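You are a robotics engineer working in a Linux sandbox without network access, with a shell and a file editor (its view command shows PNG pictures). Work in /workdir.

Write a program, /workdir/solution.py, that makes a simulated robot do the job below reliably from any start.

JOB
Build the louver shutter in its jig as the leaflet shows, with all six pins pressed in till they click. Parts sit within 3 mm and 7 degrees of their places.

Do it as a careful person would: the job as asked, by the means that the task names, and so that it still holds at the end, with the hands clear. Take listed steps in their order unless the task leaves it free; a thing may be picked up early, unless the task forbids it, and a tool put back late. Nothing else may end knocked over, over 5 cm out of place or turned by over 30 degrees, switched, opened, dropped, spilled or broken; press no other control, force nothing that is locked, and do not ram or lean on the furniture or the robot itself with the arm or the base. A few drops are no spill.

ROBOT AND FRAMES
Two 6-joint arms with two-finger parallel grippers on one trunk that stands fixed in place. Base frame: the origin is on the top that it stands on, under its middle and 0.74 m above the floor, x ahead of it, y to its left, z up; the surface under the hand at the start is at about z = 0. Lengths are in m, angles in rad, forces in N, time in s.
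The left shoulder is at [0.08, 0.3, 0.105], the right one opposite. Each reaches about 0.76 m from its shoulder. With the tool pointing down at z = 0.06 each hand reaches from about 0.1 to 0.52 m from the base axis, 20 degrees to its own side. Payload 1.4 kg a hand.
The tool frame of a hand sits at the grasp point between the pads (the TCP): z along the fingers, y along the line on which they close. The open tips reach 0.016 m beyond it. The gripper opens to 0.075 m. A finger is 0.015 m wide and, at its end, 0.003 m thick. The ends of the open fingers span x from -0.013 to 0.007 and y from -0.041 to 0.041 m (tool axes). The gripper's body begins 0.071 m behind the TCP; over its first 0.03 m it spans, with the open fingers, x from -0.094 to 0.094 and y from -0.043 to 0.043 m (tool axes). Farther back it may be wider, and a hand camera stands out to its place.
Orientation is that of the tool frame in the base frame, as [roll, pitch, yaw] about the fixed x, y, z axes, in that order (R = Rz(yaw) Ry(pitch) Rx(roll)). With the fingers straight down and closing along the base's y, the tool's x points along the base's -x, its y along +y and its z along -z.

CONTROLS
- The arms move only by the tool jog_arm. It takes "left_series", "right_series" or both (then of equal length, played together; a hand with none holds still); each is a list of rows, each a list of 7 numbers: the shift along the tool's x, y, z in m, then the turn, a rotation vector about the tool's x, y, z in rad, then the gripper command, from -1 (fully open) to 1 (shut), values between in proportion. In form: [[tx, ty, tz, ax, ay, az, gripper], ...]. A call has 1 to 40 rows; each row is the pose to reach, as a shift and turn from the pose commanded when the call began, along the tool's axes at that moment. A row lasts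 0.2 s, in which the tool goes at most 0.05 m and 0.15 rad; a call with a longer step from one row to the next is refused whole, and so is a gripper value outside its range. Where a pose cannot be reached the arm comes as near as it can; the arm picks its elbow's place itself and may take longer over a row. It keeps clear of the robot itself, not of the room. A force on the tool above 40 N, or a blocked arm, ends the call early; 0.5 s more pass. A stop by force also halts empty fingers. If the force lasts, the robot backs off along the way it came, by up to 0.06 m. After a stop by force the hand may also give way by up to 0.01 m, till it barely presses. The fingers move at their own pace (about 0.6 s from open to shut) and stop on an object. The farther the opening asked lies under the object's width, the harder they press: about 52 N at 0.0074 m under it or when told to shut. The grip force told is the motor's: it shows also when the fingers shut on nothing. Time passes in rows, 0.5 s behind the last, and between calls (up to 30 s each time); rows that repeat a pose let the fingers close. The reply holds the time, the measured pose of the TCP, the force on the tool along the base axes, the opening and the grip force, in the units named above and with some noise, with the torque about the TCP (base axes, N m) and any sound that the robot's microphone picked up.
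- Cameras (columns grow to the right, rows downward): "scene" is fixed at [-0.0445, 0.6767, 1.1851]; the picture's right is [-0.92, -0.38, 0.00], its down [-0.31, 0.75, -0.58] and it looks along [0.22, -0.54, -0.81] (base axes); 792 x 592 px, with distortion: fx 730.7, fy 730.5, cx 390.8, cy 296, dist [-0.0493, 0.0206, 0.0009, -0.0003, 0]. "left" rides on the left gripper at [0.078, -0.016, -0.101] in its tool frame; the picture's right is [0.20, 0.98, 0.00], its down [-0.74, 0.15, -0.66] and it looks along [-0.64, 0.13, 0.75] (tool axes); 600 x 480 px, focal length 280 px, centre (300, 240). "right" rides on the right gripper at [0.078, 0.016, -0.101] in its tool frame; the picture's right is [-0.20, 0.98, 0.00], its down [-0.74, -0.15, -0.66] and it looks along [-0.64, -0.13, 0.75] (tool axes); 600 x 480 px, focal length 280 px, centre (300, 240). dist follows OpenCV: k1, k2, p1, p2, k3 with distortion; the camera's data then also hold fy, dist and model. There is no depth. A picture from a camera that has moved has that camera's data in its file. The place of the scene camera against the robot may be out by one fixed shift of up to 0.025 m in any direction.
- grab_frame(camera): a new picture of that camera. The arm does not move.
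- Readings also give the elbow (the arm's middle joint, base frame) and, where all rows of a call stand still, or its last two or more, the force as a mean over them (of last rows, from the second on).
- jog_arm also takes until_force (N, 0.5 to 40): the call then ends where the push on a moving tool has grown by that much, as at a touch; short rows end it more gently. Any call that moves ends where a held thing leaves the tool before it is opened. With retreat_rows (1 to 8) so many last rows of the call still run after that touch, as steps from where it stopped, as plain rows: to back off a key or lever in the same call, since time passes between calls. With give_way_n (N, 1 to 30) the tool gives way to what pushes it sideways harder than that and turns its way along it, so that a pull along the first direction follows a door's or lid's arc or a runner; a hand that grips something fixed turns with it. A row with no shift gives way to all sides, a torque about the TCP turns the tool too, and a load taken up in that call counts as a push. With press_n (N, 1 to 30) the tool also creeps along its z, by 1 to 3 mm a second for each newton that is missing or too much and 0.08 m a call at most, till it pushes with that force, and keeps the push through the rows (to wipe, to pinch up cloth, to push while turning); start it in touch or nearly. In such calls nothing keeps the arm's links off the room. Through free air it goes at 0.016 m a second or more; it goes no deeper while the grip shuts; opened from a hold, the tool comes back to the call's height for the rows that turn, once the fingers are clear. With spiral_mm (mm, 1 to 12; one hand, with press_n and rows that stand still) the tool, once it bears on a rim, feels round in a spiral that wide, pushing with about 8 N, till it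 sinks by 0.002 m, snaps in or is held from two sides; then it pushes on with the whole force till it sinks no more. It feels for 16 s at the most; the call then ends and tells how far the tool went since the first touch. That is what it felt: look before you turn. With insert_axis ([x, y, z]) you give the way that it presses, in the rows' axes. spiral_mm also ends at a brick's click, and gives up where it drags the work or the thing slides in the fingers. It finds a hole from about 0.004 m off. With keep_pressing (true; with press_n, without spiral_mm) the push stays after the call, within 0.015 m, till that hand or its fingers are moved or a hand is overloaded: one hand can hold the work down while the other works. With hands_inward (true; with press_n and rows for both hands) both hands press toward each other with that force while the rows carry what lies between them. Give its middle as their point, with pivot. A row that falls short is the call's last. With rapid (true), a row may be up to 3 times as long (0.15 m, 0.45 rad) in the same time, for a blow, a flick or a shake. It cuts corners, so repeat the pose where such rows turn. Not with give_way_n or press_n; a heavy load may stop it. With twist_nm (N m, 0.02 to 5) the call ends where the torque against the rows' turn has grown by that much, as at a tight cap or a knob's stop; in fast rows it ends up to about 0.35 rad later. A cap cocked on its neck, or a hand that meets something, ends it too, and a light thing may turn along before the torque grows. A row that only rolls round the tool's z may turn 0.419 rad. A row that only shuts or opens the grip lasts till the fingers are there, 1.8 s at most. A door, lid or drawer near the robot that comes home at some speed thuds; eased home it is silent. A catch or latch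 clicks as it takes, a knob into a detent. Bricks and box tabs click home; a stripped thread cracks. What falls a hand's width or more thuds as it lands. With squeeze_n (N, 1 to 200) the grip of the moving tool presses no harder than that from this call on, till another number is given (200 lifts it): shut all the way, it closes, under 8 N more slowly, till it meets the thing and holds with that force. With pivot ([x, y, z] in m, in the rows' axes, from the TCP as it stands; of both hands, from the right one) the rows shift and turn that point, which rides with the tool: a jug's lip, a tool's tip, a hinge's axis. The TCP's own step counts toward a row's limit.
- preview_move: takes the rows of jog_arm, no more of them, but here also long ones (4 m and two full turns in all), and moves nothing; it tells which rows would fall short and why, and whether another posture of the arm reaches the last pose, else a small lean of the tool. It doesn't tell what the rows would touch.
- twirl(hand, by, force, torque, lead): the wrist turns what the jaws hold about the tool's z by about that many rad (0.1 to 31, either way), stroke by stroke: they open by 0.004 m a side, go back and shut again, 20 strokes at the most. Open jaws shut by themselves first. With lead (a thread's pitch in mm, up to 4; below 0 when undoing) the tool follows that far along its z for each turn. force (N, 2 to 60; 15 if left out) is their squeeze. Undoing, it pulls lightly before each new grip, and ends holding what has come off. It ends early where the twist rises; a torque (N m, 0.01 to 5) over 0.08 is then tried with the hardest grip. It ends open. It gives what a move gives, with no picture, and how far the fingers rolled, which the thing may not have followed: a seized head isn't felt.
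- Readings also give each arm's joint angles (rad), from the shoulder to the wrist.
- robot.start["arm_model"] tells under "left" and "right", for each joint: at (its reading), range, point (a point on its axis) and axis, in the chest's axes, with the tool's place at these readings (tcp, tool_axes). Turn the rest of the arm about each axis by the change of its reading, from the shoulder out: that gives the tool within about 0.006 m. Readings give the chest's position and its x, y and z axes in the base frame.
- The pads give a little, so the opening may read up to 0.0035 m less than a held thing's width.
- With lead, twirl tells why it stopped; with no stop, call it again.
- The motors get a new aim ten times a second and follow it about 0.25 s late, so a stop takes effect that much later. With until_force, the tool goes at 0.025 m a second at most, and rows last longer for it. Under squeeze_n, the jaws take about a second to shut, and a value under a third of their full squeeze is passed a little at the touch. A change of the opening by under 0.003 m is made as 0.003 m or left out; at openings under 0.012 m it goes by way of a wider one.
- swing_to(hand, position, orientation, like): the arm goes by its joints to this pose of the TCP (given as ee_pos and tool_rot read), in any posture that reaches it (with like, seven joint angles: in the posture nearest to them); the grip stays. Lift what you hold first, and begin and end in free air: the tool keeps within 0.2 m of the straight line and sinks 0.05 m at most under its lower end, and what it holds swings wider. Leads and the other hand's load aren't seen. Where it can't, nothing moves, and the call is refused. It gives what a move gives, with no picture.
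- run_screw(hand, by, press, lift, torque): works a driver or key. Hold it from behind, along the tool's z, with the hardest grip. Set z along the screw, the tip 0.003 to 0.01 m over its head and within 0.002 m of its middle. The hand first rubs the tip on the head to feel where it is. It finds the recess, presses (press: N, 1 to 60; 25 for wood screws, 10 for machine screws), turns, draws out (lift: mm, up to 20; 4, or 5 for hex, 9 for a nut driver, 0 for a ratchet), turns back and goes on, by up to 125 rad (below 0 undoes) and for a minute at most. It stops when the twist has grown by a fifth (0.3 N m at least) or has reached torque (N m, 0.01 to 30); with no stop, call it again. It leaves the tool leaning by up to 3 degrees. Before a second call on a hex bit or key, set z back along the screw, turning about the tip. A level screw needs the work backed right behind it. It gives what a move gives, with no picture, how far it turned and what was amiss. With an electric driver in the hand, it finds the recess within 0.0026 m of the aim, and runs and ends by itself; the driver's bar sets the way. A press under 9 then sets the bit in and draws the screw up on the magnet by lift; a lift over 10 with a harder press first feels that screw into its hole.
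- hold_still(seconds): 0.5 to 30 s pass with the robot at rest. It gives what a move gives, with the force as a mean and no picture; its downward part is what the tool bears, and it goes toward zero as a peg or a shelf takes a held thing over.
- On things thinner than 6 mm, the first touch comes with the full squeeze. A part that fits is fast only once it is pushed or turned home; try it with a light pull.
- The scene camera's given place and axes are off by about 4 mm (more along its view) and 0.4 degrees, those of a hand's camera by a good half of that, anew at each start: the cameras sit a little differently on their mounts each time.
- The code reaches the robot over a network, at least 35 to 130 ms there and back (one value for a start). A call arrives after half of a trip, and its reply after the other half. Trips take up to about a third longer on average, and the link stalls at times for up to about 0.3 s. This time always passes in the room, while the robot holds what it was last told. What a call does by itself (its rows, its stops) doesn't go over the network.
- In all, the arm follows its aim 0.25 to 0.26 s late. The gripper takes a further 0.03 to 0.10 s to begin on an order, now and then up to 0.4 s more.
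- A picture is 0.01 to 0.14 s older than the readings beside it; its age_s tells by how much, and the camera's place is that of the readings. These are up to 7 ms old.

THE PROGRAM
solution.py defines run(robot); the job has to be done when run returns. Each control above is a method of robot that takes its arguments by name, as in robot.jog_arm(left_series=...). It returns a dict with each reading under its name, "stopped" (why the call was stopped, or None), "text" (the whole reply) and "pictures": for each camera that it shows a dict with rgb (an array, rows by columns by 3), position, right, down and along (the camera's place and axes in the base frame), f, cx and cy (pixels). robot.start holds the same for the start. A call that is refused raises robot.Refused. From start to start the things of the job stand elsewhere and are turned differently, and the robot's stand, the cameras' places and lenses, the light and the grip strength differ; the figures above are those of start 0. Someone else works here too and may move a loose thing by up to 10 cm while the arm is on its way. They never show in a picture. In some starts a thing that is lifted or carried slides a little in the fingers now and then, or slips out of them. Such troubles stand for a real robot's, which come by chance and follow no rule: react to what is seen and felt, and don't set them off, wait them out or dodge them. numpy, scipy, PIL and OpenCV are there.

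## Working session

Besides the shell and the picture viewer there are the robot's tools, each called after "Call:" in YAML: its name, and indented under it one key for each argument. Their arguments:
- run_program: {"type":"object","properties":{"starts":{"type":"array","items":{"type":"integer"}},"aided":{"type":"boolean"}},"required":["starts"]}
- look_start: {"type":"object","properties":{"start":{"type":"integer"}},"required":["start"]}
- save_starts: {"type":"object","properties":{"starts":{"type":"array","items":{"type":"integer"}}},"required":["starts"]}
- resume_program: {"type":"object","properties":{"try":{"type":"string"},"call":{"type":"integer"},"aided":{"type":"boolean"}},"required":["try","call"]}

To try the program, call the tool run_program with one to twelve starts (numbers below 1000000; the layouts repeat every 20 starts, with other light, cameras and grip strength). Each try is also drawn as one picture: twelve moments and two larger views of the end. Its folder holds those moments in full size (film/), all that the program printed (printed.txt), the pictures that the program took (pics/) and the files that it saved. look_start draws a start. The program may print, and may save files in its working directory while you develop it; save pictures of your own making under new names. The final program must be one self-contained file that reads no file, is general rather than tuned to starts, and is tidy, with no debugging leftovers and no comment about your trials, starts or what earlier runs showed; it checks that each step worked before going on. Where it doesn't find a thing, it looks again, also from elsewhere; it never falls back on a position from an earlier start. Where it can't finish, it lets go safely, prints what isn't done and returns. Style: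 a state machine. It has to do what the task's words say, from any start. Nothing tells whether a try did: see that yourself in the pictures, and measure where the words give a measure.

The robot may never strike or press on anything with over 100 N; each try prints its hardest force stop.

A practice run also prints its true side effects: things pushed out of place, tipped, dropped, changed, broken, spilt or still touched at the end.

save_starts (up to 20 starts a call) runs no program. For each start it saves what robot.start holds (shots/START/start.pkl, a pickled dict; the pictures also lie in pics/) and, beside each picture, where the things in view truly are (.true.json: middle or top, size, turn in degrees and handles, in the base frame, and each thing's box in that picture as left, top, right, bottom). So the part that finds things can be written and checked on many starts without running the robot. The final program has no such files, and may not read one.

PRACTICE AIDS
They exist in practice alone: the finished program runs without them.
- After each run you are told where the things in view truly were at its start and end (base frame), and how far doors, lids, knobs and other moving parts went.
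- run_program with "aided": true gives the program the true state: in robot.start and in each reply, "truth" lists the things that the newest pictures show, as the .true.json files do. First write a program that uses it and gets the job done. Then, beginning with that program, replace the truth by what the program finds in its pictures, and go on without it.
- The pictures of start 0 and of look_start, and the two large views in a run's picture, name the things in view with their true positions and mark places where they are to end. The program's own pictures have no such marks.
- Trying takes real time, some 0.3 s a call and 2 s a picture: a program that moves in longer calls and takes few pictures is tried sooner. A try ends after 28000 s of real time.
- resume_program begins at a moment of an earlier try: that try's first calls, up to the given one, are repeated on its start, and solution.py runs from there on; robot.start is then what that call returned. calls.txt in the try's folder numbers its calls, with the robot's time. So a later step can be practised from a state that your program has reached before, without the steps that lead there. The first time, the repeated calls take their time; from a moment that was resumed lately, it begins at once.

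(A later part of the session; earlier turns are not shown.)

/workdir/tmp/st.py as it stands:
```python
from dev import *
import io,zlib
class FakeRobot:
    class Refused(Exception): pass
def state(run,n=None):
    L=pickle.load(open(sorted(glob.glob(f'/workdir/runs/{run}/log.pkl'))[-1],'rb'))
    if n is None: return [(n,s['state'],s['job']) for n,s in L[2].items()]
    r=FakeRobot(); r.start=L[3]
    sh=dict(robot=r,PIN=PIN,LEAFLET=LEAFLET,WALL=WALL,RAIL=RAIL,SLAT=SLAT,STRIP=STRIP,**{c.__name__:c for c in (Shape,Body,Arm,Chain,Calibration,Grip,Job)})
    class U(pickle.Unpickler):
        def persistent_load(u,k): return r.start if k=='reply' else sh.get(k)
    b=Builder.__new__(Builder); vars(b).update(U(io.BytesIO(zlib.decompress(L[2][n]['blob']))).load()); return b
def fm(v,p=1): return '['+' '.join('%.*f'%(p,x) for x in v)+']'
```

```bash
cd /workdir; cat src/g_skills.py
```

```text
# ---------------------------------------------------------------- skills

def plausible(match, body, others, least):
    """Whether a picture bears a match out, and it does not just repeat another part of the same kind."""
    middle, alike = apply(match.motion, body.pose[None, :3, 3]), [other for other in others if other.kind == body.kind]
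    return match.count >= 15 and match.share >= least and clearance(middle, alike, table=False)[0] > 1 * MM


def refine(arm, view, body, covariances, pivot=None, least=0.6):
    """Moves a body to where the view shows it and tells whether it did; a wider search has to fit clearly better."""
    others = [other for other in arm.scene if other is not body]
    if body is arm.held and body.shape.hulls:
        view = copy(view)
        view.hidden = np.zeros_like(view.hidden)
    else:
        others.remove(arm.hand)
    best = Match()
    for covariance in covariances:
        match = locate_body(view, body, others, covariance, pivot)
        if plausible(match, body, others, least) and match.merit > best.merit + 12:
            best = match
        least = max(least, 0.7)
    body.pose = best.motion @ body.pose
    if body is arm.held:
        arm.hold(body, inverse(arm.tool) @ body.pose)
    return best.count > 0


def check_held(arm, view):
    """Measures how the held part lies in the fingers, also if it has slid there."""
    axes, pivot = arm.tool[:3, :3], (arm.held.pose if arm.held.kind == "pin" else arm.tool)[:3, 3]
    sizes = np.array([arm.play * np.array([2, 1.3, 1.5]), (9, 4, 6), (14, 8, 18)])
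    if arm.held.kind == "slat" and arm.grip.spot == "sides":
        sizes[:, 1] = np.minimum(sizes[:, 1], (0.8, 0.8, 2))    # seen edge-on, it hardly shows how deep it is held
    near, far, very_far = (spread((along, 0.3, deep), (0.3, tilt, 0.3), axes) for along, deep, tilt in sizes)
    found = refine(arm, view, arm.held, [near, far], pivot, 0.55) or refine(arm, view, arm.held, [very_far], pivot, 0.7)
    arm.play = 0.5 if found else arm.play
    return found


def look_at_frame(arm, frame):
    """A picture by which the frame, with all that is fitted in it, is brought up to date."""
    view, before = arm.look(frame), frame.pose
    if view.oriented and refine(arm, view, frame, [FRAME_PLAY]):
        for body in arm.scene:
            if body.fitted:
                body.pose = frame.pose @ inverse(before) @ body.pose
    return view


def find_plank(views, part, around):
    """Looks for a plank where it last lay and wherever the first of the views has something unaccounted for."""
    best = -np.inf, part.rest
    for guess in [part.rest] + plank_guesses(views[0], part.shape, around):
        ray = np.r_[unit(guess[:3, 3] - views[0].eye), 0, 0, 0] * 3 * MM
        part.pose, covariance = guess, spread((7, 3, 3), (10, 3, 3), guess[:3, :3]) + np.outer(ray, ray)
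        matches = {}
        for view in views + views[::-1]:
            match = matches[view] = locate_body(view, part, around, covariance)
            covariance = np.linalg.inv(np.linalg.inv(covariance) + 0.3 * match.information) + spread(0.8, 0.4)
            found = plausible(match, part, around, 0.72) and match.count >= 40
            part.pose = match.motion @ part.pose
        merit = sum(max(match.merit, -30) for match in matches.values())
        if found and merit > best[0]:
            best = merit, part.pose
    part.pose = best[1]
    return best[0] > -np.inf


def find_pins(views, heads, around):
    """The pins that the views show near the given spots; each explains its part of the pictures, the clearest first."""
    pins = []
    for (score, found), head in sorted(((fit_pin(views, head, around), head) for head in heads), key=lambda fit: -fit[0][0]):
        if score > 0.3 and any(np.linalg.norm(head - head_of(pin)) < 0.05 for pin in pins):
            score, found = fit_pin(views, head, around + pins)
        if score > 0.3:
            pin = Body("pin", PIN, found)
            pin.doubt, pin.views = 3 * max(0.65 - score, 0), views
            tilt = 2 if found[2, 2] > -0.3 else 7
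            match = locate_body(views[-1], pin, around + pins, spread((0.8, 0.8, 0.5), (tilt, tilt, 5)), head)
            if match.share > 0.65 and match.count > 25:
                pin.pose = match.motion @ found
            pins.append(pin)
    return pins


def misfit(part, seat):
    """How far, at its worst, a part is beside its seat and how far it stands proud of it."""
    local, points = inverse(seat) @ part.pose, part.shape.filling
    if part.kind == "pin":
        points = points * Z
    else:
        local = max(local @ HALF_TURNS, key=np.trace)
    moves = apply(local, points) - points
    return np.abs(moves[:, :2]).max(), moves[:, 2].max()


def squared(in_hand, grip, kind):
    """A part's pose in the hand once the pads have squared it and brought it to the middle."""
    R, middle = in_hand[:3, :3], in_hand[:3, 3]
    if kind == "pin":
        return pose(middle * (1, 0, 1), turn(np.cross(R[:, 2], unit(R[:, 2] * (1, 0, 1)))) @ R)
    face = R @ grip.pose[:3, 1]
    return pose(middle * (1, 0, 1), turn(np.cross(face, Y)) @ R)


def close_on(arm, part, grip):
    """Shuts the fingers and makes sure by their opening that they hold the part."""
    arm.open_to(0)
    excess = arm.opening - grip.width + 1 * MM
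    rolled = part.kind == "rail" and part.strayed and abs(abs(excess) - 2 * MM) < 0.8 * MM
    if rolled:
        part.pose = part.pose @ pose(rotation=turn(90 * DEG * X))
    if rolled or abs(excess) > 2.5 * MM:
        arm.let_go(grip.opening)
        raise Trouble(f"the fingers do not have the {part.kind} as planned")
    arm.hold(part, squared(inverse(arm.tool) @ part.pose, grip, part.kind))
    arm.play = 1.3


def sight(arm, part, loose):
    """Looks for a resting part where it is taken to lie, and a little way round."""
    def doubt(size):
        askew = spread(2, (5, 2, 1), part.pose[:3, :3]) if part.strayed else 0
        return spread((1.5 * size, 1.5 * size, 0.3 + 0.2 * size), 0.01) + spread(0.01, size * np.array([0.6, 0.3, 0.6]), part.pose[:3, :3]) + askew

    view = arm.look()
    if part.kind == "pin" and part.pose[2, 2] < 0.7:
        around, head = obstacles(arm, part), head_of(part)
        heads = [head] + [spot for spot in round_spots(view, around) if np.linalg.norm(spot - head) < 0.025 * loose]
        found = find_pins(part.views + [view], heads, around)
        if not found:
            raise Missing(part)
        part.pose, part.views = found[0].pose, found[0].views[-4:]
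    elif not (refine(arm, view, part, [doubt(loose), doubt(3.5)], least=0.65) or refine(arm, view, part, [doubt(7)], least=0.75)):
        raise Missing(part)
    part.rest = part.pose


def pick_up(arm, part, grip):
    def confirm(loose, least_room):
        planned = part.pose
        sight(arm, part, loose)
        change = gap(planned, part.pose)
        if np.linalg.norm(change[:3]) + 0.05 * np.linalg.norm(change[3:]) > 12 * MM or pick_room(arm, part, grip) < least_room:
            raise Trouble(f"the {part.kind} lies otherwise than planned for")

    arm.asked, arm.grip = grip.opening, grip
    arm.failures.append(grip.on(part.pose))
    arm.travel(grip.on(part.pose, 0.03))
    confirm(1.3, 0.5 * MM)
    with arm.backing_off(0.035):
        if part.kind != "rail" and grip.opening - grip.width < 16 * MM:
            arm.settle(grip.on(part.pose, 0.013))
            confirm(0.6, -0.1 * MM)
        arm.creep(grip.on(part.pose), step=0.003)
        close_on(arm, part, grip)
    arm.failures.pop()
    arm.withdraw(0.04)
    check_held(arm, arm.look())


def top_of(part):
    """The point of a resting part's surface that lies over a pin's head or a plank's middle."""
    if part.kind == "pin":
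        return head_of(part) + 7.5 * MM * Z
    return part.pose[:3, 3] + Z / np.max(np.abs(part.pose[2, :3]) / part.shape.boxes[0, 1])


def move_aside(arm, part, tool):
    """Rolls a pin, or drags a plank, under the shut fingertips, away from what it lies against."""
    rolls = part.kind == "pin"
    aside = unit(np.cross(Z, part.pose[:3, 2 * rolls]))
    core = apply(part.pose, np.outer((-14, -7, 0, 7), Z) * MM if rolls else part.shape.filling)
    aside = max((aside, -aside), key=lambda way: clearance(core + (4 if rolls else 12) * MM * way, obstacles(arm, part)).sum())
    arm.asked = 0
    arm.travel(shifted(tool, 0.025 * Z))
    arm.look()
    arm.settle(shifted(tool, 4 * MM * Z))
    arm.creep(shifted(tool, -2.5 * MM * Z), shifted(tool, 14 * MM * aside - 2.5 * MM * Z), step=0.001, strained=True)
    arm.rise(0.04)
    arm.open_to(0.04)
    part.pose, part.views = shifted(part.pose, (6 if rolls else 10) * MM * aside), []
    sight(arm, part, 2)


def put_down(arm):
    part, tool = arm.held, resting_place(arm)
    arm.travel(shifted(tool, 0.035 * Z))
    arm.look()
    arm.creep(tool, step=0.003)
    arm.let_go(arm.grip.opening)
    part.rest = part.pose
    arm.rise(0.04)


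def hand_over(giver, taker, grip, place):
    part = giver.held
    giver.travel(place @ inverse(giver.in_hand))
    check_held(giver, giver.look())
    taker.asked, taker.grip = grip.opening, grip
    taker.travel(grip.on(part.pose, 0.045))

    def spot(view, *sizes):
        ray = unit(part.pose[:3, 3] - view.eye)
        axes = np.linalg.svd(ray[None])[2].T
        return refine(taker, view, part, [spread((min(size, 1.5) if part.kind == "pin" else size, size, size), size / 2.5, axes) for size in sizes])

    with taker.backing_off(0.04):
        seen = spot(taker.look(), 2, 6)
        taker.settle(grip.on(part.pose, 0.016))
        if not spot(taker.snap(), 1.5, 4) and not seen:
            raise Trouble(f"the {taker.side} camera does not show the {part.kind} in the other hand")
        taker.creep(grip.on(part.pose), step=0.003)
        close_on(taker, part, grip)
    giver.let_go(giver.grip.opening)
    giver.withdraw(0.045)
    taker.jog([taker.aim])


class Fitting:
    """Brings a part to its seat in the frame; offsets are in mm along the seat's axes."""

    def __init__(self, arm, frame, seat, part):
        self.arm, self.frame, self.seat, self.part = arm, frame, seat, part

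    @property
    def far(self):
        """Which end of a plank points away from the camera."""
        return -np.sign(self.arm.in_hand[0, 0])

    def goal(self, x, y, z, tilt=0.0, swing=0.0):
        return self.frame.pose @ self.seat @ place(x, y, z, turn((swing * Z - tilt * Y) * DEG)) @ inverse(self.arm.in_hand)

    def offset(self, along=0):
        return apply(inverse(self.frame.pose @ self.seat) @ self.arm.tool @ self.arm.in_hand, along * MM * X) / MM

    def height(self, along=0):
        return self.offset(along)[2]

    def check(self):
        view = look_at_frame(self.arm, self.frame)
        if not view.oriented or not (check_held(self.arm, view) or self.part.kind == "pin"):
            raise Trouble(f"the picture does not show both the frame and the {self.part.kind} in the hand")
        return view

    def approach(self, x, y, near, tilt=0.0):
        self.check()
        self.arm.settle(self.goal(x, y, near, tilt))
        return self.check()

    def push(self, *offsets, step=0.0015, highest=np.inf):
        """Creeps through the offsets in touch with the frame, and tells how far the hand is held off the last."""
        self.arm.play = 1.3
        free = self.arm.creep(*(self.goal(*offset) for offset in offsets), step=step, strained=True)
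        if not free or self.height() > highest:
            raise Trouble(f"the {self.part.kind} does not go in")
        return gap(self.goal(*offsets[-1]), self.arm.tool)[:3] @ self.seat[:3, :3] / MM

    def fit(self):
        """Fits the held part and lets it go, or else draws it out again."""
        hover = KINDS[self.part.kind].hover / MM
        self.arm.travel(self.goal(0, 0, hover))
        try:
            opening = getattr(self, self.part.kind)()
        except Trouble:
            self.arm.slide(self.arm.tool @ pose((hover - self.height()) * MM * self.arm.in_hand[:3, 2]), step=0.004)
            raise
        self.arm.let_go(opening)
        self.part.fitted = True
        self.arm.withdraw(0.035)

    def rail(self):
        """The near end goes into its pocket first and is drawn against its back; then the far end comes down."""
        far = self.far
        self.approach(3 * far, 0, 36, 4 * far)
        self.push((3 * far, 0, 34, 4 * far), (3 * far, 0, 25, 4 * far), (-4 * far, 0, 25, 4 * far), step=0.001)
        self.push((-3 * far, 0, 18), step=0.001, highest=22)
        self.push((0, 0, 14), (0, 0, -2), step=0.002, highest=3.5)
        return 0.04

    def slat(self):
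        """Like the rail. Where the hand has no room to follow, it is let go in its grooves and slides home."""
        short = shortfall(self.arm, self.part, self.frame.pose @ self.seat, self.arm.in_hand, self.arm.grip.width)
        if short is None:
            raise Trouble("the hand has no room at this slat's grooves")
        far, short = self.far, short / MM
        self.approach(1.5 * far, -1, 50, 5 * far)
        for lead, start, depth in ((1.5, 48, 33), (1.5, 35, 27), (6, 50, 30)):
            self.push((lead * far, -1, start, 5 * far), (lead * far, -0.8, depth, 5 * far), (-8 * far, -1, depth, 5 * far))
            if self.offset()[0] * far > -6.3:
                break                                       # the groove's back holds it
        astray = np.clip(self.offset(76 * far)[1] + 0.2, 0, 3)                  # the far end must not catch on its groove's lip
        y, swing = -1 - astray / 2, -astray * far / 152 / DEG
        held_back, _, above = self.push((-7 * far, y, depth, 5 * far, swing), (-7 * far, y, depth - 10, 0, swing), step=0.001)
        self.check()
        _, beside, height = np.abs([self.offset(-76), self.offset(76)]).max(0)
        if held_back * far < 1.8 or above > 2 or beside > 2.4 or height > 29.5:
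            raise Trouble("the slat does not enter its grooves")
        if short < 20:
            beside = self.push((0, 0, 20), (0, 0, short), step=0.002, highest=short + 6)[1]
            if abs(beside) > 4.5 or self.arm.force > 20:
                raise Trouble("the slat does not slide in its grooves")
        return 0.012

    def strip(self):
        """It comes down a little outside and slides in against the frame's end rails."""
        out = np.sign(self.seat[:3, 3] @ self.seat[:3, 1])
        self.approach(0, 3 * out, 9)
        self.push((0, 3 * out, 1), (0, -3 * out, 0.5), (0, -3 * out, -1), step=0.001)
        return 0.04

    def pin(self):
        """Its point goes into the strip's hole first, and takes that along while it feels for the frame's."""
        view, seat = self.approach(0, 0, 20), self.frame.pose @ self.seat
        strip = min((body for body in self.arm.scene if body.kind == "strip"), key=lambda body: np.linalg.norm(gap(seat, body.pose)[:3]))
        refine(self.arm, view, strip, [spread((across, along, 0.2), (0.1, 0.1, 0.3 * across)) for across, along in ((0.7, 0.7), (2, 5))])
        holes = apply(inverse(seat) @ strip.pose, np.outer((-170, 0, 170), X) * MM)[:, :2] / MM
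        hole = min(holes, key=np.linalg.norm)
        if np.linalg.norm(hole) > 1:
            self.arm.settle(self.goal(*hole, 19))
        self.peck(hole, 19, 9, 12.2)
        self.push((0, 0, 9), (0, 0, 6.5), highest=10)
        self.click(*self.peck((0, 0), 11, 1.5, 6.6), -2)
        return 0.022

    def peck(self, middle, high, low, inside):
        """Sets the pin's point down at and round a spot till it sinks in; tells where it did."""
        inward, lift = -np.sign(self.seat[0, 3]), []
        for x, y in np.add(middle, ((0, 0), (2.5 * inward, 0), (-2.5 * inward, 0), (0, 2), (0, -2), (4.5 * inward, 0))):
            self.push(*[(x, y, z) for z in lift], (x, y, low))
            if self.height() < inside:
                return x, y
            lift = [high]
        raise Trouble("the pin does not find its hole")

    def click(self, x, y, first):
        """Pushes harder step by step till the pin clicks or the hand swerves, and eases off again."""
        for depth in range(first, -15, -3):
            if "snap" in self.arm.heard or self.arm.force > 33 or np.linalg.norm(self.offset()[:2] - (x, y)) > 4.5:
                break
            if not self.arm.creep(self.goal(x, y, depth), step=0.0015, strained=True):
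                break
        self.arm.slide(self.goal(x, y, self.height() + 1))

    def press(self, proud):
        """Pushes a part that stands proud home with the shut fingertips."""
        self.arm.asked = 0
        self.arm.travel(self.goal(0, 0, proud + 25))
        look_at_frame(self.arm, self.frame)
        self.arm.settle(self.goal(0, 0, proud + 4))
        if self.part.kind == "pin":
            self.click(0, 0, 1)
        else:
            self.arm.creep(self.goal(0, 0, -2), step=0.0015, strained=True)
        self.arm.slide(self.goal(0, 0, proud + 25))
```

```bash
cd /workdir; cat src/f_plan.py; cat tmp/fake2.py
```

```text
# ---------------------------------------------------------------- grips and plans

HALF_TURNS = np.array([np.eye(4)] + [pose(rotation=turn(np.pi * axis)) for axis in (X, Y, Z)])
SPINS = np.array([pose(rotation=turn(angle * DEG * Z)) for angle in range(0, 360, 10)])


class Grip:
    """A way to hold a part: the tool's pose in the part's frame, and the way back in the tool's own."""

    def __init__(self, place, away, width, opening, cost, spot):
        self.pose, self.away, self.width, self.opening, self.cost, self.spot = place, away, width, opening, cost, spot

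    @property
    def final(self):
        """Whether a part can be fitted with this grip."""
        return self.spot in ("sides", "end")

    def on(self, part_pose, back=0.0):
        return part_pose @ self.pose @ pose(back * self.away)

    def turned(self, symmetry):
        return Grip(symmetry @ self.pose, self.away, self.width, self.opening, self.cost, self.spot)


def plank_grips(shape, spot, opening, depths, alongs):
    """Grips on a plank's "sides", as it is fitted, or on its "top" and bottom; earlier values are preferred."""
    quarter = int(spot == "top")
    width, height = np.roll(shape.boxes[0, 1, 1:], quarter)
    grips = []
    for (i, along), (k, depth), pitch in product(enumerate(alongs), enumerate(depths), np.arange(-3, 7) * 0.1):
        R = upright(0, pitch)
        place = pose((along * MM - TIP * R[0, 2], 0, height - depth * MM - np.min(TIP_CORNERS @ R[2])), R)
        grips.append(Grip(pose(rotation=turn(quarter * 90 * DEG * X)) @ place, R[2], 2 * width, opening * MM,
                          0.2 * i + 0.3 * k + abs(pitch) + 2 * pitch ** 2 + quarter, spot))
    return grips


def pin_grips():
    """Grips on a pin's "shank", from its side or its point, on its "head" from the side, and on that from the "end"."""
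    grips = []

    def add_shank(place, away, cost):
        grips.extend(Grip(place, away, 5.6 * MM, opening * MM, cost + extra, "shank") for opening, extra in ((21, 0), (14, 0.3), (10, 1.2)))

    pad = np.concatenate([finger_slice(z, 1, 0, 0.5) for z in np.arange(-8, 15.6, 0.5)]) * MM
    level = pose(rotation=turn(90 * DEG * Y))
    for backward, pitch, depth in product((0, 1), np.arange(-30, 31, 10) * DEG, (5, 3.5)):
        R = upright(np.pi * backward, pitch)
        along, _, height = R @ pad.T
        lift = -depth * MM - height.min()
        at_axis, by_head = along[height + lift < 0], along[height + lift < 7.5 * MM]
        cost = 0.2 * (5 - depth) + 0.5 * abs(pitch) + 3 * max(abs(pitch) - 0.35, 0)
        shift = 3 * MM - by_head.min()
        contact = 11.8 * MM - shift - at_axis.min()
        if contact > 4.5 * MM:
            add_shank(level @ pose((shift, 0, lift), R), R[2], cost + 0.5 * backward + 0.1 * (8.8 - contact / MM))
        place, cost = level @ pose((-1.2 * MM - at_axis.max(), 0, lift), R), cost + (0 if backward else 1.3 - pitch)
        grips += [Grip(place, R[2], 15 * MM, opening * MM, cost + extra, "head") for opening, extra in ((23, 0), (19, 0.9))]
    for tilt in np.array([0, 20, -20, 38, -38]) * DEG:
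        R, point = turn(tilt * Y), np.array([(1 + 6 * tilt) * MM, 0, TIP])
        origin = point + R[:, 2] * (np.max((TIP_CORNERS - point) @ R[:, 2]) + 3 * MM)
        add_shank(inverse(pose(origin, R)), -R[:, 2], 0.2 + 0.3 * abs(tilt))
    for tilt in np.array([0, 10, 20, 30, 38, 44]) * DEG:
        R, point = turn(tilt * Y) @ DOWN, np.array([(1 + 6 * tilt) * MM, 0, TIP])
        origin = point + R[:, 2] * (np.min((TIP_CORNERS - point) @ R[:, 2]) - 1.5 * MM)
        grips.append(Grip(inverse(pose(origin, R)), R[:, 2], 15 * MM, 24 * MM, 3 * tilt ** 2, "end"))
    return grips


class Kind:
    """What there is to know for handling one kind of part; lengths count along a seat's z."""

    def __init__(self, symmetries, grips, hover, shortfall=0.0):
        self.symmetries, self.basic_grips, self.hover, self.shortfall = symmetries, grips, hover, shortfall
        self.grips = [grip.turned(symmetry) for grip in grips for symmetry in symmetries]


KINDS = {
    "rail": Kind(HALF_TURNS, plank_grips(RAIL, "sides", 48, (13,), (-15, 0, 15, -35, 35))
                 + plank_grips(RAIL, "top", 46, (13,), (0, -35, 35)), 0.045),
    "slat": Kind(HALF_TURNS, plank_grips(SLAT, "sides", 22, (9, 6), (-15, 0, 15, -35, 35))
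                 + plank_grips(SLAT, "top", 43, (8, 4.5), (0, -25, 25, -45, 45)), 0.068, 0.023),
    "strip": Kind(HALF_TURNS, plank_grips(STRIP, "sides", 46, (6,), (0, -20, 20, -45, 45))
                  + plank_grips(STRIP, "top", 24, (12,), (0, -50, 50)), 0.03),
    "pin": Kind(SPINS, pin_grips(), 0.035),
}


def hand_room(tools, opening, bodies):
    """How far the hand stays from the bodies at the tightest of the poses."""
    return clearance(apply_each(np.array(tools), hand_points(round(opening / MM))), bodies).min()


def obstacles(arm, part):
    return [body for body in arm.scene if body.kind != "hand" and body is not part]


def shortfall(arm, part, seat, in_hand, width):
    """How far before its seat a part has to be let go for the hand to stay clear; None if too far."""
    for short in np.r_[np.arange(0, KINDS[part.kind].shortfall, 3 * MM), KINDS[part.kind].shortfall]:
        if hand_room([seat @ pose(short * Z) @ inverse(in_hand)], width, obstacles(arm, part)) > (0.5 * MM if short else -0.5 * MM):
            return short
    return None


def berth(arm, part, seat, in_hand, width):
    """The cost of fitting a part as it lies in a hand, and its pose in the hand as the seat has it."""
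    kind = KINDS[part.kind]
    stretch = max(np.linalg.norm((seat[:3, 3] - apply(arm.model.base, arm.chain.points[0]))[:2]) - 0.46, 0)
    grips = kind.symmetries @ inverse(in_hand)
    ease = np.minimum(*(arm.model.ease(seat @ pose(height * Z) @ grips) for height in (0, kind.hover)))
    ease[(seat @ grips)[:, 2, 2] > -0.55] = -1
    for k in np.argsort(-ease)[:6]:
        short = shortfall(arm, part, seat, inverse(grips[k]), width) if ease[k] > 0 else None
        if short is not None:
            return 3 * (0.35 - ease[k]) + 10 * short + 10 * stretch, inverse(grips[k])
    return np.inf, None


def fitting_grips(arm, part, seat):
    """The grips with which an arm could fit a part, each with its cost."""
    costs = [(grip.cost + berth(arm, part, seat, inverse(grip.pose), grip.width)[0], grip) for grip in KINDS[part.kind].basic_grips if grip.final]
    return [(cost, grip) for cost, grip in costs if cost < np.inf]


def pick_grips(arm, part):
    """The grips with which an arm reaches a resting part from above, each with its cost, the cheapest first."""
    grips = [grip for grip in KINDS[part.kind].grips if part.pose[2, :3] @ grip.pose[:3, 2] < -0.65]
    if not grips:
        return []
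    tools = np.array([[grip.on(part.pose, back) for grip in grips] for back in (0, 0.035)])
    ease = arm.model.ease(tools).min(0)
    costs = np.array([grip.cost for grip in grips]) + 3 * (0.35 - ease) + 2 * np.abs(tools[0, :, 2, 1])
    for failure in arm.failures:
        costs += np.exp(-np.sum(((tools[0] - failure)[:, :3] / (0.7, 0.7, 0.7, 0.03)) ** 2, (1, 2)))
    return [(costs[k], grips[k]) for k in np.argsort(costs) if ease[k] > 0]


def pick_room(arm, part, grip):
    lift = (0.5 if part.kind == "pin" else 2) * MM * Z
    tools = [shifted(grip.on(part.pose, back * MM), lift) for back in (0, 2, 7, 15, 30)]
    return hand_room(tools, grip.opening, obstacles(arm, part)) + part.leeway


def plan_pick(arms, parts, seat):
    """The part, arm and grip with which a seat is filled most easily, handovers included; planks go by their turn."""
    final = {arm: min([cost for cost, _ in fitting_grips(arm, parts[0], seat)] + [9]) for arm in arms}
    options = []
    for part, (arm, other) in product(parts, (arms, arms[::-1])):
        for cost, grip in pick_grips(arm, part):
            passed = {"shank": 1 + final[other], "head": 1.5 + final[arm]}.get(grip.spot, min(1 + final[other], 2 + final[arm]))
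            cost += part.doubt + (0 if part.kind == "pin" else 4 * parts.index(part))
            options.append((cost + (0 if grip.spot == "sides" else passed), cost, passed, part, arm, grip))
    best, plan = np.inf, None
    for least, cost, passed, part, arm, grip in sorted(options, key=lambda o: o[0]):
        if least >= best:
            break
        room = pick_room(arm, part, grip)
        if room > 1.2 * MM:
            direct = berth(arm, part, seat, inverse(grip.pose), grip.width)[0] if grip.spot == "sides" else np.inf
            cost += min(direct, passed) + 0.4 * max(4 - room / MM, 0)
            if cost < best:
                best, plan = cost, (part, arm, grip)
    return plan


def plan_touch(arms, part, top):
    """The arm whose shut fingertips get at a point on top of a part most easily, and its tool's pose there."""
    tools = np.array([pose(top, upright(yaw * DEG, pitch)) @ pose((-1 * MM, 0, -TIP)) for yaw in range(0, 360, 30) for pitch in (0, 0.2, 0.4)])
    room = np.array([hand_room([tool], 0, obstacles(arms[0], part)) for tool in tools])
    merit = np.array([arm.model.ease(tools) + 50 * np.minimum(room, 2 * MM) - 0.5 * tools[:, 2, 2] for arm in arms])
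    which, k = np.unravel_index(merit.argmax(), merit.shape)
    return arms[which], tools[k]


def room_between_hands(giver, grip):
    """The least gap between the hands while a grip takes over what the giver holds."""
    giving, part = pose(Z), pose(Z) @ giver.in_hand
    closed = [Body("hand", hand_shape(round(width / MM)), T) for width, T in ((giver.grip.width, giving), (grip.width, grip.on(part)))]
    coming = hand_room([grip.on(part, back * MM) for back in (0, 12, 35)], grip.opening, closed[:1])
    if coming < 2 * MM:
        return coming
    return min(coming, hand_room([giving @ pose(back * MM * giver.grip.away) for back in (0, 12, 35)], giver.grip.opening, closed[1:]))


def meeting(giver, taker, options):
    """The best of the taker's grips, and a pose in the air at which both hands reach the part at ease."""
    middle = apply(giver.model.base, (0.27, 0, 0.16))
    giving = np.array([inverse(giver.in_hand) @ pose(back * giver.grip.away) for back in (0, 0.05)])

    def score(places, chosen):
        total = -2 * places[:, 2, 3] - 0.25 * np.array([options[k][0] for k in chosen])
        taking = np.array([[grip.on(np.eye(4), back) for _, grip in options] for back in (0, 0.06)])[:, chosen]
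        ease = []
        for arm, tools in ((giver, places @ giving[:, None]), (taker, places @ taking)):
            ease.append(arm.model.ease(tools).min(0))
            lowest = apply_each(tools[0], HAND_CORNERS)[..., 2].min(1)
            total += 0.12 * -(tools[0] @ arm.mount)[:, 2, 2] - 10 * np.maximum(0.085 - lowest, 0)
        return total + ease[0] + ease[1] + np.where(np.minimum(*ease) > 0.03, 0, 3 * np.minimum(*ease) - 1), np.minimum(*ease)

    count = 4000
    places = poses(middle + RANDOM.uniform(-1, 1, (count, 3)) * (0.07, 0.1, 0.05), Rotation.from_quat(RANDOM.normal(size=(count, 4))).as_matrix())
    chosen = RANDOM.integers(len(options), size=count)
    for size in (0.3, 0.15, 0.07):
        order = np.argsort(-score(places, chosen)[0])[:30]
        order = np.r_[order, np.repeat(order, 30)]
        nudge = size * RANDOM.normal(size=(len(order), 6)) * (np.arange(len(order)) >= 30)[:, None]
        places = poses(np.clip(places[order, :3, 3] + 0.1 * nudge[:, :3], middle - (0.09, 0.14, 0.06), middle + (0.09, 0.14, 0.07)),
                       Rotation.from_rotvec(nudge[:, 3:]).as_matrix() @ places[order, :3, :3])
        chosen = chosen[order]
    total, ease = score(places, chosen)
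    around = obstacles(giver, giver.held)
    for k in np.argsort(-total)[:150]:
        grip = options[chosen[k]][1]
        tools = [grip.on(places[k], back) for back in (0, 0.06)] + list(places[k] @ giving)
        if ease[k] > 0.03 and min(hand_room(tools, 0.03, around), clearance(apply(places[k], giver.held.shape.points), around).min()) > 0.02:
            return grip, places[k]
    return None


def plan_pass(giver, taker, seat):
    """A handover after which the taker can fit the part, or else one that lets the giver take it anew."""
    kind = KINDS[giver.held.kind]
    relays = [(grip.cost, grip) for grip in kind.basic_grips if grip.spot in ("sides", "shank")]
    for wanted in (fitting_grips(taker, giver.held, seat), relays):
        options = []
        for cost, basic in sorted(wanted, key=lambda w: w[0]):
            if len(options) >= 16 and cost > min(option[0] for option in options) + 0.8:
                break
            for grip in map(basic.turned, kind.symmetries[::max(len(kind.symmetries) // 12, 1)]):
                room = room_between_hands(giver, grip) / MM
                crossed = 1 - abs((giver.in_hand @ grip.pose)[1, 1]) if giver.held.kind == "pin" else 1
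                if room > 2:
                    options.append((cost + 0.5 * max(4.5 - room, 0) + 0.05 * max(10 - room, 0) + 0.5 * (1 - crossed), grip))
        options.sort(key=lambda o: o[0])
        for count in (16, 60) if options else ():
            plan = meeting(giver, taker, options[:count])
            if plan is not None:
                return plan
    return None


def in_sight(view, targets, bodies, reach):
    """How squarely from above a view shows each target within a range."""
    sight = targets - view.eye
    distance = np.linalg.norm(sight, axis=1)
    shown = view.shows(view.project(targets), 25) & (distance < reach) & (cast(view.eye, unit(sight), bodies)[0] > distance - 12 * MM)
    return shown * -sight[:, 2] / distance


def vantage(arms, targets, weights, reach):
    """The arm and pose from which a camera has most of the weighted targets in view within a range."""
    count, best, around = 500, (0, None, None), obstacles(arms[0], None)
    spots = targets[RANDOM.choice(len(targets), count, p=weights / weights.sum())]
    for arm in arms:
        spots[:, 2] = np.maximum(reach * RANDOM.uniform(0.3, 0.45, count), 0.085)
        places = spots + RANDOM.normal(size=(count, 3)) * (0.05, 0.05, 0)
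        outward = places - apply(arm.model.base, arm.chain.points[0])
        yaws = np.arctan2(outward[:, 1], outward[:, 0]) + RANDOM.normal(0, 0.6, count)
        tools = poses(places, [upright(yaw, pitch) for yaw, pitch in zip(yaws, RANDOM.uniform(-0.35, 0.6, count))])
        view = arm.view_of(arm.robot.start["pictures"][arm.side])
        for tool in tools[arm.model.ease(tools) > 0.05]:
            view.camera = tool @ arm.mount
            if weights @ in_sight(view, targets, [], reach) > best[0] and hand_room([tool], arm.opening, around) > 0.025:
                best = max(best, (weights @ in_sight(view, targets, around, reach), arm, tool), key=lambda b: b[0])
    if best[1] is None:
        raise Trouble("no camera gets a view")
    return best[1:]


def resting_place(arm):
    """A pose of the tool at which what it holds lies level and free, away from the frame."""
    part, count = arm.held, 4000
    around, points = obstacles(arm, part), apply(arm.in_hand, part.shape.filling)
    spots = RANDOM.uniform((-0.16, -0.52, 0), (0.22, 0.52, 0), (count, 3))
    level = min((upright(0, pitch) for pitch in np.arange(-0.7, 0.9, 0.02)), key=lambda R: np.ptp(points @ R[2]))
    tools = poses(spots, turns(Z, RANDOM.uniform(-np.pi, np.pi, count)) @ level)
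    thirds = depths(tools, points, around).reshape(count, 3, -1).max(2)
    tools[:, 2, 3] = np.maximum(thirds.max(1), depths(tools, TIP_CORNERS, around).max(1)) + 1 * MM
    even = tools[:, 2, 3] - thirds[:, [0, 2]].min(1) < 3.5 * MM
    if part.kind == "pin":
        ground = depths(tools, (0.025 * SPINS[::4, :3, 0]) @ level + arm.in_hand[:3, 3], around)
        even = np.ptp(ground, axis=1) < 1 * MM
    outside = np.all(np.any(np.abs(apply_each(tools, points)[..., :2]) > (0.125, 0.21), axis=2), axis=1)
    tools = tools[even & outside & (arm.model.ease(tools) > 0.1)]
    others = [body for body in around if body.kind not in ("jig", "frame")]
    for least in (0.02, 0.005):
        for tool in tools[np.argsort(-arm.model.ease(tools))]:
            if clearance(apply(tool, points) + 0.03 * Z, around).min() > 0.02 and clearance(apply(tool, points), others, False).min() > least \
                    and hand_room([shifted(tool, 3 * MM * Z)], arm.grip.opening, around) > 2 * MM:
                return tool
    raise Trouble(f"there is no place to put the {part.kind} down")
# kinematic stand-in with vision that always agrees (or fails at random): exercises every state
import sys,pickle,numpy as np,time
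ns={}; exec(compile(open('/workdir/solution.py').read(),'solution.py','exec'),ns); globals().update({k:v for k,v in ns.items() if not k.startswith('__')})
N,P=int(sys.argv[1]),float(sys.argv[2]); rg=np.random.default_rng(N); ARMS={}
class Fake:
    class Refused(Exception): pass
    def __init__(s,n):
        s.start=pickle.load(open(f'/workdir/shots/{n}/start.pkl','rb')); s.r=dict(s.start)
    def jog_arm(s,**kw):
        for h in ('left','right'):
            if h+'_series' in kw:
                row=kw[h+'_series'][-1]; T=read_pose(s.r,h)@pose(row[:3],turn(row[3:6])); o=0.0375*(1-row[6]); a=ARMS.get(h)
                if o==0 and a.grip and rg.random()>P/30: o=a.grip.width-0.001
                s.r=dict(s.r); s.r[h+'_ee_pos']=T[:3,3]; s.r[h+'_tool_rot']=Rotation.from_matrix(T[:3,:3]).as_euler('xyz'); s.r[h+'_opening']=o
        s.r=dict(s.r,text='',stopped=None,heard='snap' if rg.random()>(0.97 if P else 0) else ''); return s.r
    def grab_frame(s,camera): return {'pictures':{camera:s.start['pictures'][camera]}}
def fj(a,p):
    ARMS[a.side]=a; a.model=Calibration(a.chain,pose((-0.284,-{0:-.055,7:-.005,6:.095}.get(N,.045),0)),a.model.q); a.carry(); return True
Arm.find_jig=fj; Arm.orient=lambda *a:True
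def lb(view,body,*a):
    m=Match()
    if rg.random()>P: m.count,m.share,m.merit=80,.9,50
    return m
ns['locate_body']=lb
HEADS=[]
while len(HEADS)<6:
    p=rg.uniform((-.1,-.49),(.27,-.21)); z=support(p+0.02*SPINS[::4,:2,0],kit()[:2])
    if z.max()<0.013 and np.ptp(z)<1e-3 and all(np.linalg.norm(p-h[:2,3])>.03 for h in HEADS):
        G=list(pin_poses(np.r_[p,z[0]+.0075])); HEADS.append(G[rg.integers(24)] if len(HEADS)>1 else G[-1] if len(HEADS) else G[rg.integers(36,48)])
def rs(view,around,count=12):
    n=sum(b.kind=='pin' and b.fitted for b in around); TAKEN[:]=TAKEN[-n:] if n else []
    return [h[:3,3] for k,h in enumerate(HEADS) if k not in TAKEN and view.shows(view.project(h[:3,3]))]
TAKEN=[]
def fp(views,head,around):
    d=[np.linalg.norm(h[:3,3]-head) for h in HEADS]; k=int(np.argmin(d))
    if d[k]>0.012 or rg.random()<P or any(b.kind=='pin' and np.linalg.norm(b.pose[:3,3]-head)<0.012 for b in around): return -1,None
    return 0.7,HEADS[k]
co=ns['close_on']
def co2(arm,part,grip):
    co(arm,part,grip)
    if part.kind=='pin' and part.pose[2,3]<0.04: TAKEN.append(int(np.argmin([np.linalg.norm(h[:3,3]-part.pose[:3,3]) for h in HEADS]))); print('pin',arm.side,grip.spot,'%.2f'%grip.cost,part.pose[2,2].round(2))
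ns['close_on']=co2; ns['fit_pin']=fp; ns['round_spots']=rs; ns['plank_guesses']=lambda *a:[]
push0=Fitting.push
def push1(f,*a,**k):
    r=push0(f,*a,**k); r[0]+=3*f.far*(rg.random()>P); return r
Fitting.push=push1
t=time.time(); ns['run'](Fake(N)); print(time.time()-t)
```

```bash
cd /workdir/tmp; cat mr.py; grep -l "make_room" ../runs/02[3-7]_*/log.txt | head -30; grep -c "STATE make_room\|make_room" ../runs/02[3-7]_*/log.txt | grep -v ":0"; cat ed.py; grep -n "def support" -A12 ../src/*.py
```

```text
from st import *
for d in sorted(glob.glob('/workdir/runs/02[567]_*')):
    run=d.split('/')[-1]
    for n,s,j in state(run):
        if s=='make_room' and j.startswith('pin'):
            b=state(run,n); part=min(b.loose(),key=lambda p:p.doubt-p.strayed); around=obstacles(b.arms[0],part)
            best=sorted(((pick_room(a,part,g)/MM,g.spot,g.opening*1e3,c) for a in b.arms for c,g in pick_grips(a,part)),reverse=True)[:2]
            aside=unit(np.cross(Z,part.pose[:3,2])); core=apply(part.pose,np.outer((-14,-7,0,7),Z)*MM)
            aside=max((aside,-aside),key=lambda way:clearance(core+4*MM*way,around).sum())
            print(run,n,len(b.loose()),fm(part.pose[:3,3]/MM),fm(part.pose[:3,2],2),'leeway %.1f'%(part.leeway/MM),['%.1f %s %d %.1f'%x for x in best],fm(support(head_of(part)[:2]+np.outer((0,7,14,25),aside[:2])*MM,around)/MM))
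../runs/025_start24/log.txt
../runs/025_start30/log.txt
../runs/026_start22/log.txt
../runs/026_start35/log.txt
../runs/026_start53/log.txt
../runs/027_start42/log.txt
../runs/027_start43/log.txt
../runs/027_start44/log.txt
../runs/027_start47/log.txt
../runs/027_start50/log.txt
../runs/027_start56/log.txt
../runs/027_start57/log.txt
../runs/025_start24/log.txt:4
../runs/025_start30/log.txt:4
../runs/026_start22/log.txt:8
../runs/026_start35/log.txt:6
../runs/026_start53/log.txt:4
../runs/027_start42/log.txt:6
../runs/027_start43/log.txt:9
../runs/027_start44/log.txt:12
../runs/027_start47/log.txt:16
../runs/027_start50/log.txt:4
../runs/027_start56/log.txt:5
../runs/027_start57/log.txt:4
def sub(path, old, new, count=1):
    path='/workdir/'+path
    s=open(path).read(); assert old in s, (path, old); open(path,'w').write(s.replace(old,new,count))
../src/c_vision.py:343:def support(places, bodies):
../src/c_vision.py-344-    """Height of the top surface at each of the places."""
../src/c_vision.py-345-    rays = unit(np.c_[places, np.full(len(places), -30.0)])
../src/c_vision.py-346-    return 30 + rays[:, 2] * cast(30 * Z, rays, bodies)[0]
../src/c_vision.py-347-
../src/c_vision.py-348-
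../src/c_vision.py-349-def depths(stack, points, bodies):
../src/c_vision.py-350-    """How far under the top surface the points lie at each of the poses."""
../src/c_vision.py-351-    world = apply_each(stack, points)
../src/c_vision.py-352-    cells, index = np.unique(np.rint(world[..., :2] / 0.003).reshape(-1, 2) @ (1, 1j), return_inverse=True)
../src/c_vision.py-353-    return support(0.003 * np.c_[cells.real, cells.imag], bodies)[index].reshape(world.shape[:2]) - world[..., 2]
../src/c_vision.py-354-
../src/c_vision.py-355-
--
../src/c_vision.py:473:    def support_for(self, guess, shifts):
../src/c_vision.py-474-        """For each shift of a pin: how well its inside, its surroundings and its contour agree, and how much of it is in sight."""
../src/c_vision.py-475-        mask = np.zeros(self.size, np.uint8)
../src/c_vision.py-476-        for hull in PIN.hulls:
../src/c_vision.py-477-            cv2.fillConvexPoly(mask, cv2.convexHull(np.int32(8 * self.project(apply(guess, hull)))), 1, shift=3)
../src/c_vision.py-478-        cells = np.rint(self.project(guess[:3, 3] + shifts) - self.project(guess[:3, 3])).astype(int).clip(-12, 12) + 12
../src/c_vision.py-479-        inside, rim = (np.float32(a[12:-12, 12:-12] / mask.sum()) for a in (mask, cv2.dilate(mask, np.ones((13, 13))) - mask))
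../src/c_vision.py-480-        contour = grain_of(cv2.GaussianBlur(np.float32(mask), None, 0.9))[12:-12, 12:-12] / 40
../src/c_vision.py-481-        on, around, edges, told = (cv2.matchTemplate(image, pattern, cv2.TM_CCORR)[cells[:, 1], cells[:, 0]] for image, pattern in (
../src/c_vision.py-482-            (self.cream, inside), (np.maximum(self.cream, 0), rim), (self.grain, contour), (self.told, inside)))
../src/c_vision.py-483-        return 0.65 * (on - around) + edges, told
../src/c_vision.py-484-
../src/c_vision.py-485-
```

```bash
cd /workdir; cat src/e_arm.py
```

```text
# ---------------------------------------------------------------- the arms

class Trouble(Exception):
    """A step did not work out; the state machine decides what to try next."""


class Missing(Trouble):
    """A part is not where it was taken to be."""

    def __init__(self, part):
        super().__init__(f"a {part.kind} is not where it was")
        self.part = part


def read_pose(reply, side):
    return pose(reply[side + "_ee_pos"], Rotation.from_euler("xyz", reply[side + "_tool_rot"]).as_matrix())


def camera_pose(picture):
    axes = np.c_[picture["right"], picture["down"], picture["along"]]
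    return pose(picture["position"], Rotation.from_matrix(axes).as_matrix())


class Arm:
    """Moves one hand to true poses in the jig's frame, allowing for its joints' errors and friction."""

    STICTION = np.array([4, 7, 7, 14, 13, 11]) * 1e-3       # how far a command may lead a joint that stands still
    SIGNS = np.array(list(product(SIDES, repeat=6)))

    def __init__(self, robot, side, scene):
        start = robot.start
        self.robot, self.side, self.scene = robot, side, scene
        self.aim = read_pose(start, side)                   # the pose last commanded
        self.mount = inverse(self.aim) @ camera_pose(start["pictures"][side])
        self.chain = Chain(start["arm_model"][side], pose(start["chest position"], np.transpose(start["chest axes"])), self.mount[:3, 3])
        self.model = Calibration(self.chain, np.eye(4), self.chain.solve(self.aim)[0])
        self.bias = np.zeros(6)
        self.asked = self.opening = start[side + "_opening"]
        self.reply, self.heard = start, ""
        self.held, self.in_hand, self.grip = None, np.eye(4), None
        self.play = 1.0                                     # how unsure the held part's place in the fingers is
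        self.failures = []                                  # poses at which a pick came to nothing
        self.hand = Body("hand", hand_shape(75), pose(Z))
        scene.append(self.hand)

    @property
    def tool(self):
        return self.model.tool()

    @property
    def others(self):
        return [body for body in self.scene if body not in (self.held, self.hand)]

    @property
    def force(self):
        return np.linalg.norm(self.reply[self.side + "_wrist_force"])

    def reaches(self, T, margin=0.02):
        return self.model.margin(T) > margin

    def take_reading(self, reply, strained=False):
        self.reply, self.opening = reply, reply[self.side + "_opening"]
        self.heard += str(reply.get("heard", ""))
        self.model.follow(self.chain.solve(read_pose(reply, self.side))[0], strained)
        self.carry()

    def carry(self):
        self.hand.pose, self.hand.shape = self.tool, hand_shape(round(self.opening / MM))
        if self.held is not None:
            self.held.pose, self.held.aloft = self.tool @ self.in_hand, True

    def hold(self, body, in_hand):
        self.held, self.in_hand = body, in_hand
        self.carry()

    def jog(self, aims, strained=False, **options):
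        """Sends commanded poses as rows, with more rows in between where a step is too long."""
        grip = float(np.clip(1 - 2 * self.asked / FULL_OPENING, -1, 1))
        steps = []
        for before, aim in zip([self.aim] + aims, aims):
            size = gap(before, aim)
            count = int(max(np.linalg.norm(size[:3]) / 0.045, np.linalg.norm(size[3:]) / 0.14)) + 1
            steps += [between(before, aim, (k + 1) / count) for k in range(count)]
        for first in range(0, len(steps), 40):
            moves = [inverse(self.aim) @ aim for aim in steps[first:first + 40]]
            rows = [[*map(float, move[:3, 3]), *map(float, turn_of(move[:3, :3])), grip] for move in moves]
            reply = self.robot.jog_arm(**{self.side + "_series": rows}, **options)
            self.aim = steps[first + len(rows) - 1]
            self.take_reading(reply, strained)
            if reply["stopped"]:
                self.aim = read_pose(reply, self.side)
                self.take_reading(self.robot.hold_still(seconds=0.8), strained)
            if self.held is not None and self.opening < self.grip.width - 4 * MM:
                part, self.held = self.held, None
                raise Missing(part)
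            if reply["stopped"]:
                return False
            if "out of reach" in reply["text"]:
                self.anchor()
                return first + 40 >= len(steps)
        return True

    def anchor(self):
        """Commands the pose that the tool has, so that it is known again what the rows count from."""
        self.aim = read_pose(self.reply, self.side)
        position, orientation, joints = (self.reply[self.side + name] for name in ("_ee_pos", "_tool_rot", "_joint angles"))
        self.take_reading(self.robot.swing_to(hand=self.side, position=position, orientation=orientation, like=joints))

    def follow(self, path, tremor=(), **options):
        """Takes the joints along a path. A tremor, which hardly moves the tool, frees them from their friction."""
        path = np.array(path) + self.bias
        if len(tremor):
            tool, points, axes = self.chain.forward(path[-1])
            patterns = self.SIGNS * self.STICTION
            quietest = np.linalg.norm(patterns @ np.cross(axes, tool[:3, 3] - points), axis=1).argmin()
            path += np.outer(tremor * (-1) ** np.arange(len(path)), patterns[quietest])
        return self.jog([self.chain.forward(q)[0] for q in path], **options)

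    def line(self, goals, step):
        """The joints' path along straight lines as far as it is in reach, and whether all of it is."""
        steps = [self.tool]
        for goal in goals:
            before = steps[-1]
            size = gap(before, goal)
            count = int(max(np.linalg.norm(size[:3]), 0.1 * np.linalg.norm(size[3:])) / step) + 1
            steps += [between(before, goal, (k + 1) / count) for k in range(count)]
        margin = self.model.margin(np.array(steps))
        reached = np.cumprod(margin[1:] > min(margin[0], 0) - 0.02).sum()
        return [self.model.readings_for(T) for T in steps[1:reached + 1]], reached == len(steps) - 1

    def slide(self, goal, step=0.006):
        """Moves briskly in a straight line toward the goal, as far as the arm reaches."""
        path = self.line([goal], step)[0]
        return bool(path) and self.follow(path)

    def creep(self, *goals, step=0.002, tremor=2.0, **options):
        """Moves slowly and exactly through the goals, with a tremor that dies away at the last."""
        path, whole = self.line(goals, step)
        if not whole:
            raise Trouble("a straight move is out of reach")
        return self.follow(path + path[-1:] * 11, np.r_[np.full(len(path), tremor), np.linspace(tremor, 0, 12)[1:]], **options)

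    def settle(self, goal, tolerance=1.2 * MM, step=0.004):
        """Creeps to a pose in free air until the readings say that it is reached, and learns how the arm droops."""
        for _ in range(4):
            if not self.creep(goal, step=step, tremor=2.4):
                raise Trouble("the arm was stopped")
            miss = gap(self.tool, goal)
            self.bias += 0.3 * np.clip(self.model.readings_for(goal) - self.model.q, -0.006, 0.006)
            if np.linalg.norm(miss[:3]) + 0.04 * np.linalg.norm(miss[3:]) < tolerance:
                return
            self.make_sure_of(goal, 0.007)

    def outer_points(self):
        points = np.concatenate([hand_points(round(max(self.opening, self.asked) / MM)), WRIST])
        if self.held is not None:
            points = np.concatenate([points, apply(self.in_hand, self.held.shape.points)])
        return points

    def way_to(self, goal):
        """A path of the joints through free air: straight, or with the shoulder raised, or bent at random."""
        start, end = self.model.q, self.model.readings_for(goal)
        count = int(max(np.linalg.norm(gap(self.tool, goal)[:3]) / 0.025, np.abs(end - start).max() / 0.1)) + 3
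        points, others = self.outer_points(), self.others
        bends = [-lift * np.eye(6)[1] for lift in np.arange(0, 0.5, 0.05)]
        bends += [RANDOM.normal((0, -0.15, 0, 0, 0, 0), size * np.array([1, 1, 1, 1, 1, 2])) for size in np.linspace(0.1, 0.4, 150)]
        for k, bend in enumerate(bends):
            phase = np.linspace(0, np.pi, count + 1 + int(np.abs(bend).max() / 0.04))
            path = start + np.outer((1 - np.cos(phase)) / 2, end - start) + np.outer(np.minimum(1.6 * np.sin(phase), 1), bend)
            margin = self.chain.margin(path)
            if margin.min() < min(margin[0], margin[-1], 0) - 0.03:
                continue
            steps = np.array([self.model.tool_at(q) for q in path])
            room = clearance(apply_each(steps, points), others).min(1)
            slopes = [room[end] + 0.2 * np.linalg.norm(steps[:, :3, 3] - steps[end, :3, 3], axis=1) for end in (0, -1)]
            if np.all(room > np.minimum(np.minimum(*slopes), 0.025 if k < 60 else 0.014) - 0.002):
                return path[1:]
        raise Trouble("there is no free way")

    def travel(self, goal):
        if not self.reaches(goal, 0):
            raise Trouble("a pose is out of reach")
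        if not self.follow(self.way_to(goal)):
            raise Trouble("the arm was stopped on its way")
        self.make_sure_of(goal, 0.02)

    def make_sure_of(self, goal, tolerance):
        """Where the robot keeps the hand from a pose, that posture is shunned from now on."""
        if np.linalg.norm(gap(self.tool, goal)[:3]) > tolerance:
            self.model.shunned.append(self.model.readings_for(goal))
            raise Trouble("the arm falls short")

    def open_to(self, opening):
        self.asked = opening
        self.jog([self.aim] * 3)

    def let_go(self, opening):
        if self.held is not None:
            self.held.aloft, self.held = False, None
        self.open_to(opening)

    def withdraw(self, distance):
        self.slide(self.tool @ pose(distance * self.grip.away))

    def rise(self, distance):
        self.slide(shifted(self.tool, distance * Z), step=0.005)

    @contextmanager
    def backing_off(self, distance):
        """Whatever goes wrong at close quarters, the hand first leaves the way it came."""
        try:
            yield
        except Trouble:
            self.withdraw(distance)
            raise

    def park(self):
        spot = np.array([-0.02, 0.43 if self.side == "left" else -0.43, 0.14])
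        outward = spot - apply(self.model.base, self.chain.points[0])
        goal = pose(spot, upright(np.arctan2(outward[1], outward[0]), 0.12))
        if np.linalg.norm(gap(self.tool, goal)[:3]) > 0.03:
            self.travel(goal)

    def view_of(self, picture):
        view = View(picture, self.mount)
        view.hidden = hand_mask(view, self.opening)
        view.camera = self.tool @ self.mount
        return view

    def picture(self):
        time.sleep(0.15)                                    # a picture is older than the readings beside it
        return self.robot.grab_frame(camera=self.side)["pictures"][self.side]

    def snap(self):
        return self.view_of(self.picture())

    def orient(self, view, landmarks, play, widen=1.0):
        """Corrects the arm's calibration by the landmarks as the view shows them; tells whether it did."""
        rest = [body for body in self.others if body not in landmarks]
        doubt = widen * (2 * self.model.doubt(view.eye) + spread(0.5, 0.15) + play)
        match = locate_camera(view, landmarks, rest, [] if self.held is None else [self.held], doubt)
        good = match.count >= (45 if len(landmarks) == 1 else 30) and match.share > 0.55
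        if good:
            self.model.learn(self.mount, view.camera, match.information, play)
            self.carry()
        view.camera = self.tool @ self.mount
        return good

    def look(self, frame=None):
        """Takes a picture and orients the arm by the jig, or by the frame, which has some play in it, if enough of that shows."""
        view, jig = self.snap(), [body for body in self.scene if body.fixed]
        view.oriented = (frame is not None and self.orient(view, [frame], FRAME_PLAY)
                         or self.orient(view, jig, 0) or self.orient(view, jig, 0, 10))
        return view

    def find_jig(self, picture):
        """Calibrates the camera on the fingers and finds the jig without knowing where it stands."""
        mount, match = locate_mount(picture, self.mount, self.opening)
        if match.share < 0.75:
            return False
        self.mount = mount
        view = self.view_of(picture)
        camera = view.camera = self.chain.forward(self.model.q)[0] @ mount
        shown = [body for body in self.scene if len(body.shape.edges)]
        tried = []
        for guess in jig_guesses(view, shown):
            view.camera = inverse(guess) @ camera
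            match = locate_camera(view, shown, [], [], spread(12, 2.5))
            tried.append((match.count * match.share, match, view.camera, guess))
        _, match, camera, guess = max(tried, key=lambda t: t[0])
        if match.count < 200 or match.share < 0.7:
            return False
        self.model = Calibration(self.chain, pose(-guess[:3, 3]), self.model.q)
        self.model.learn(mount, camera, match.information)
        self.carry()
        return True
```

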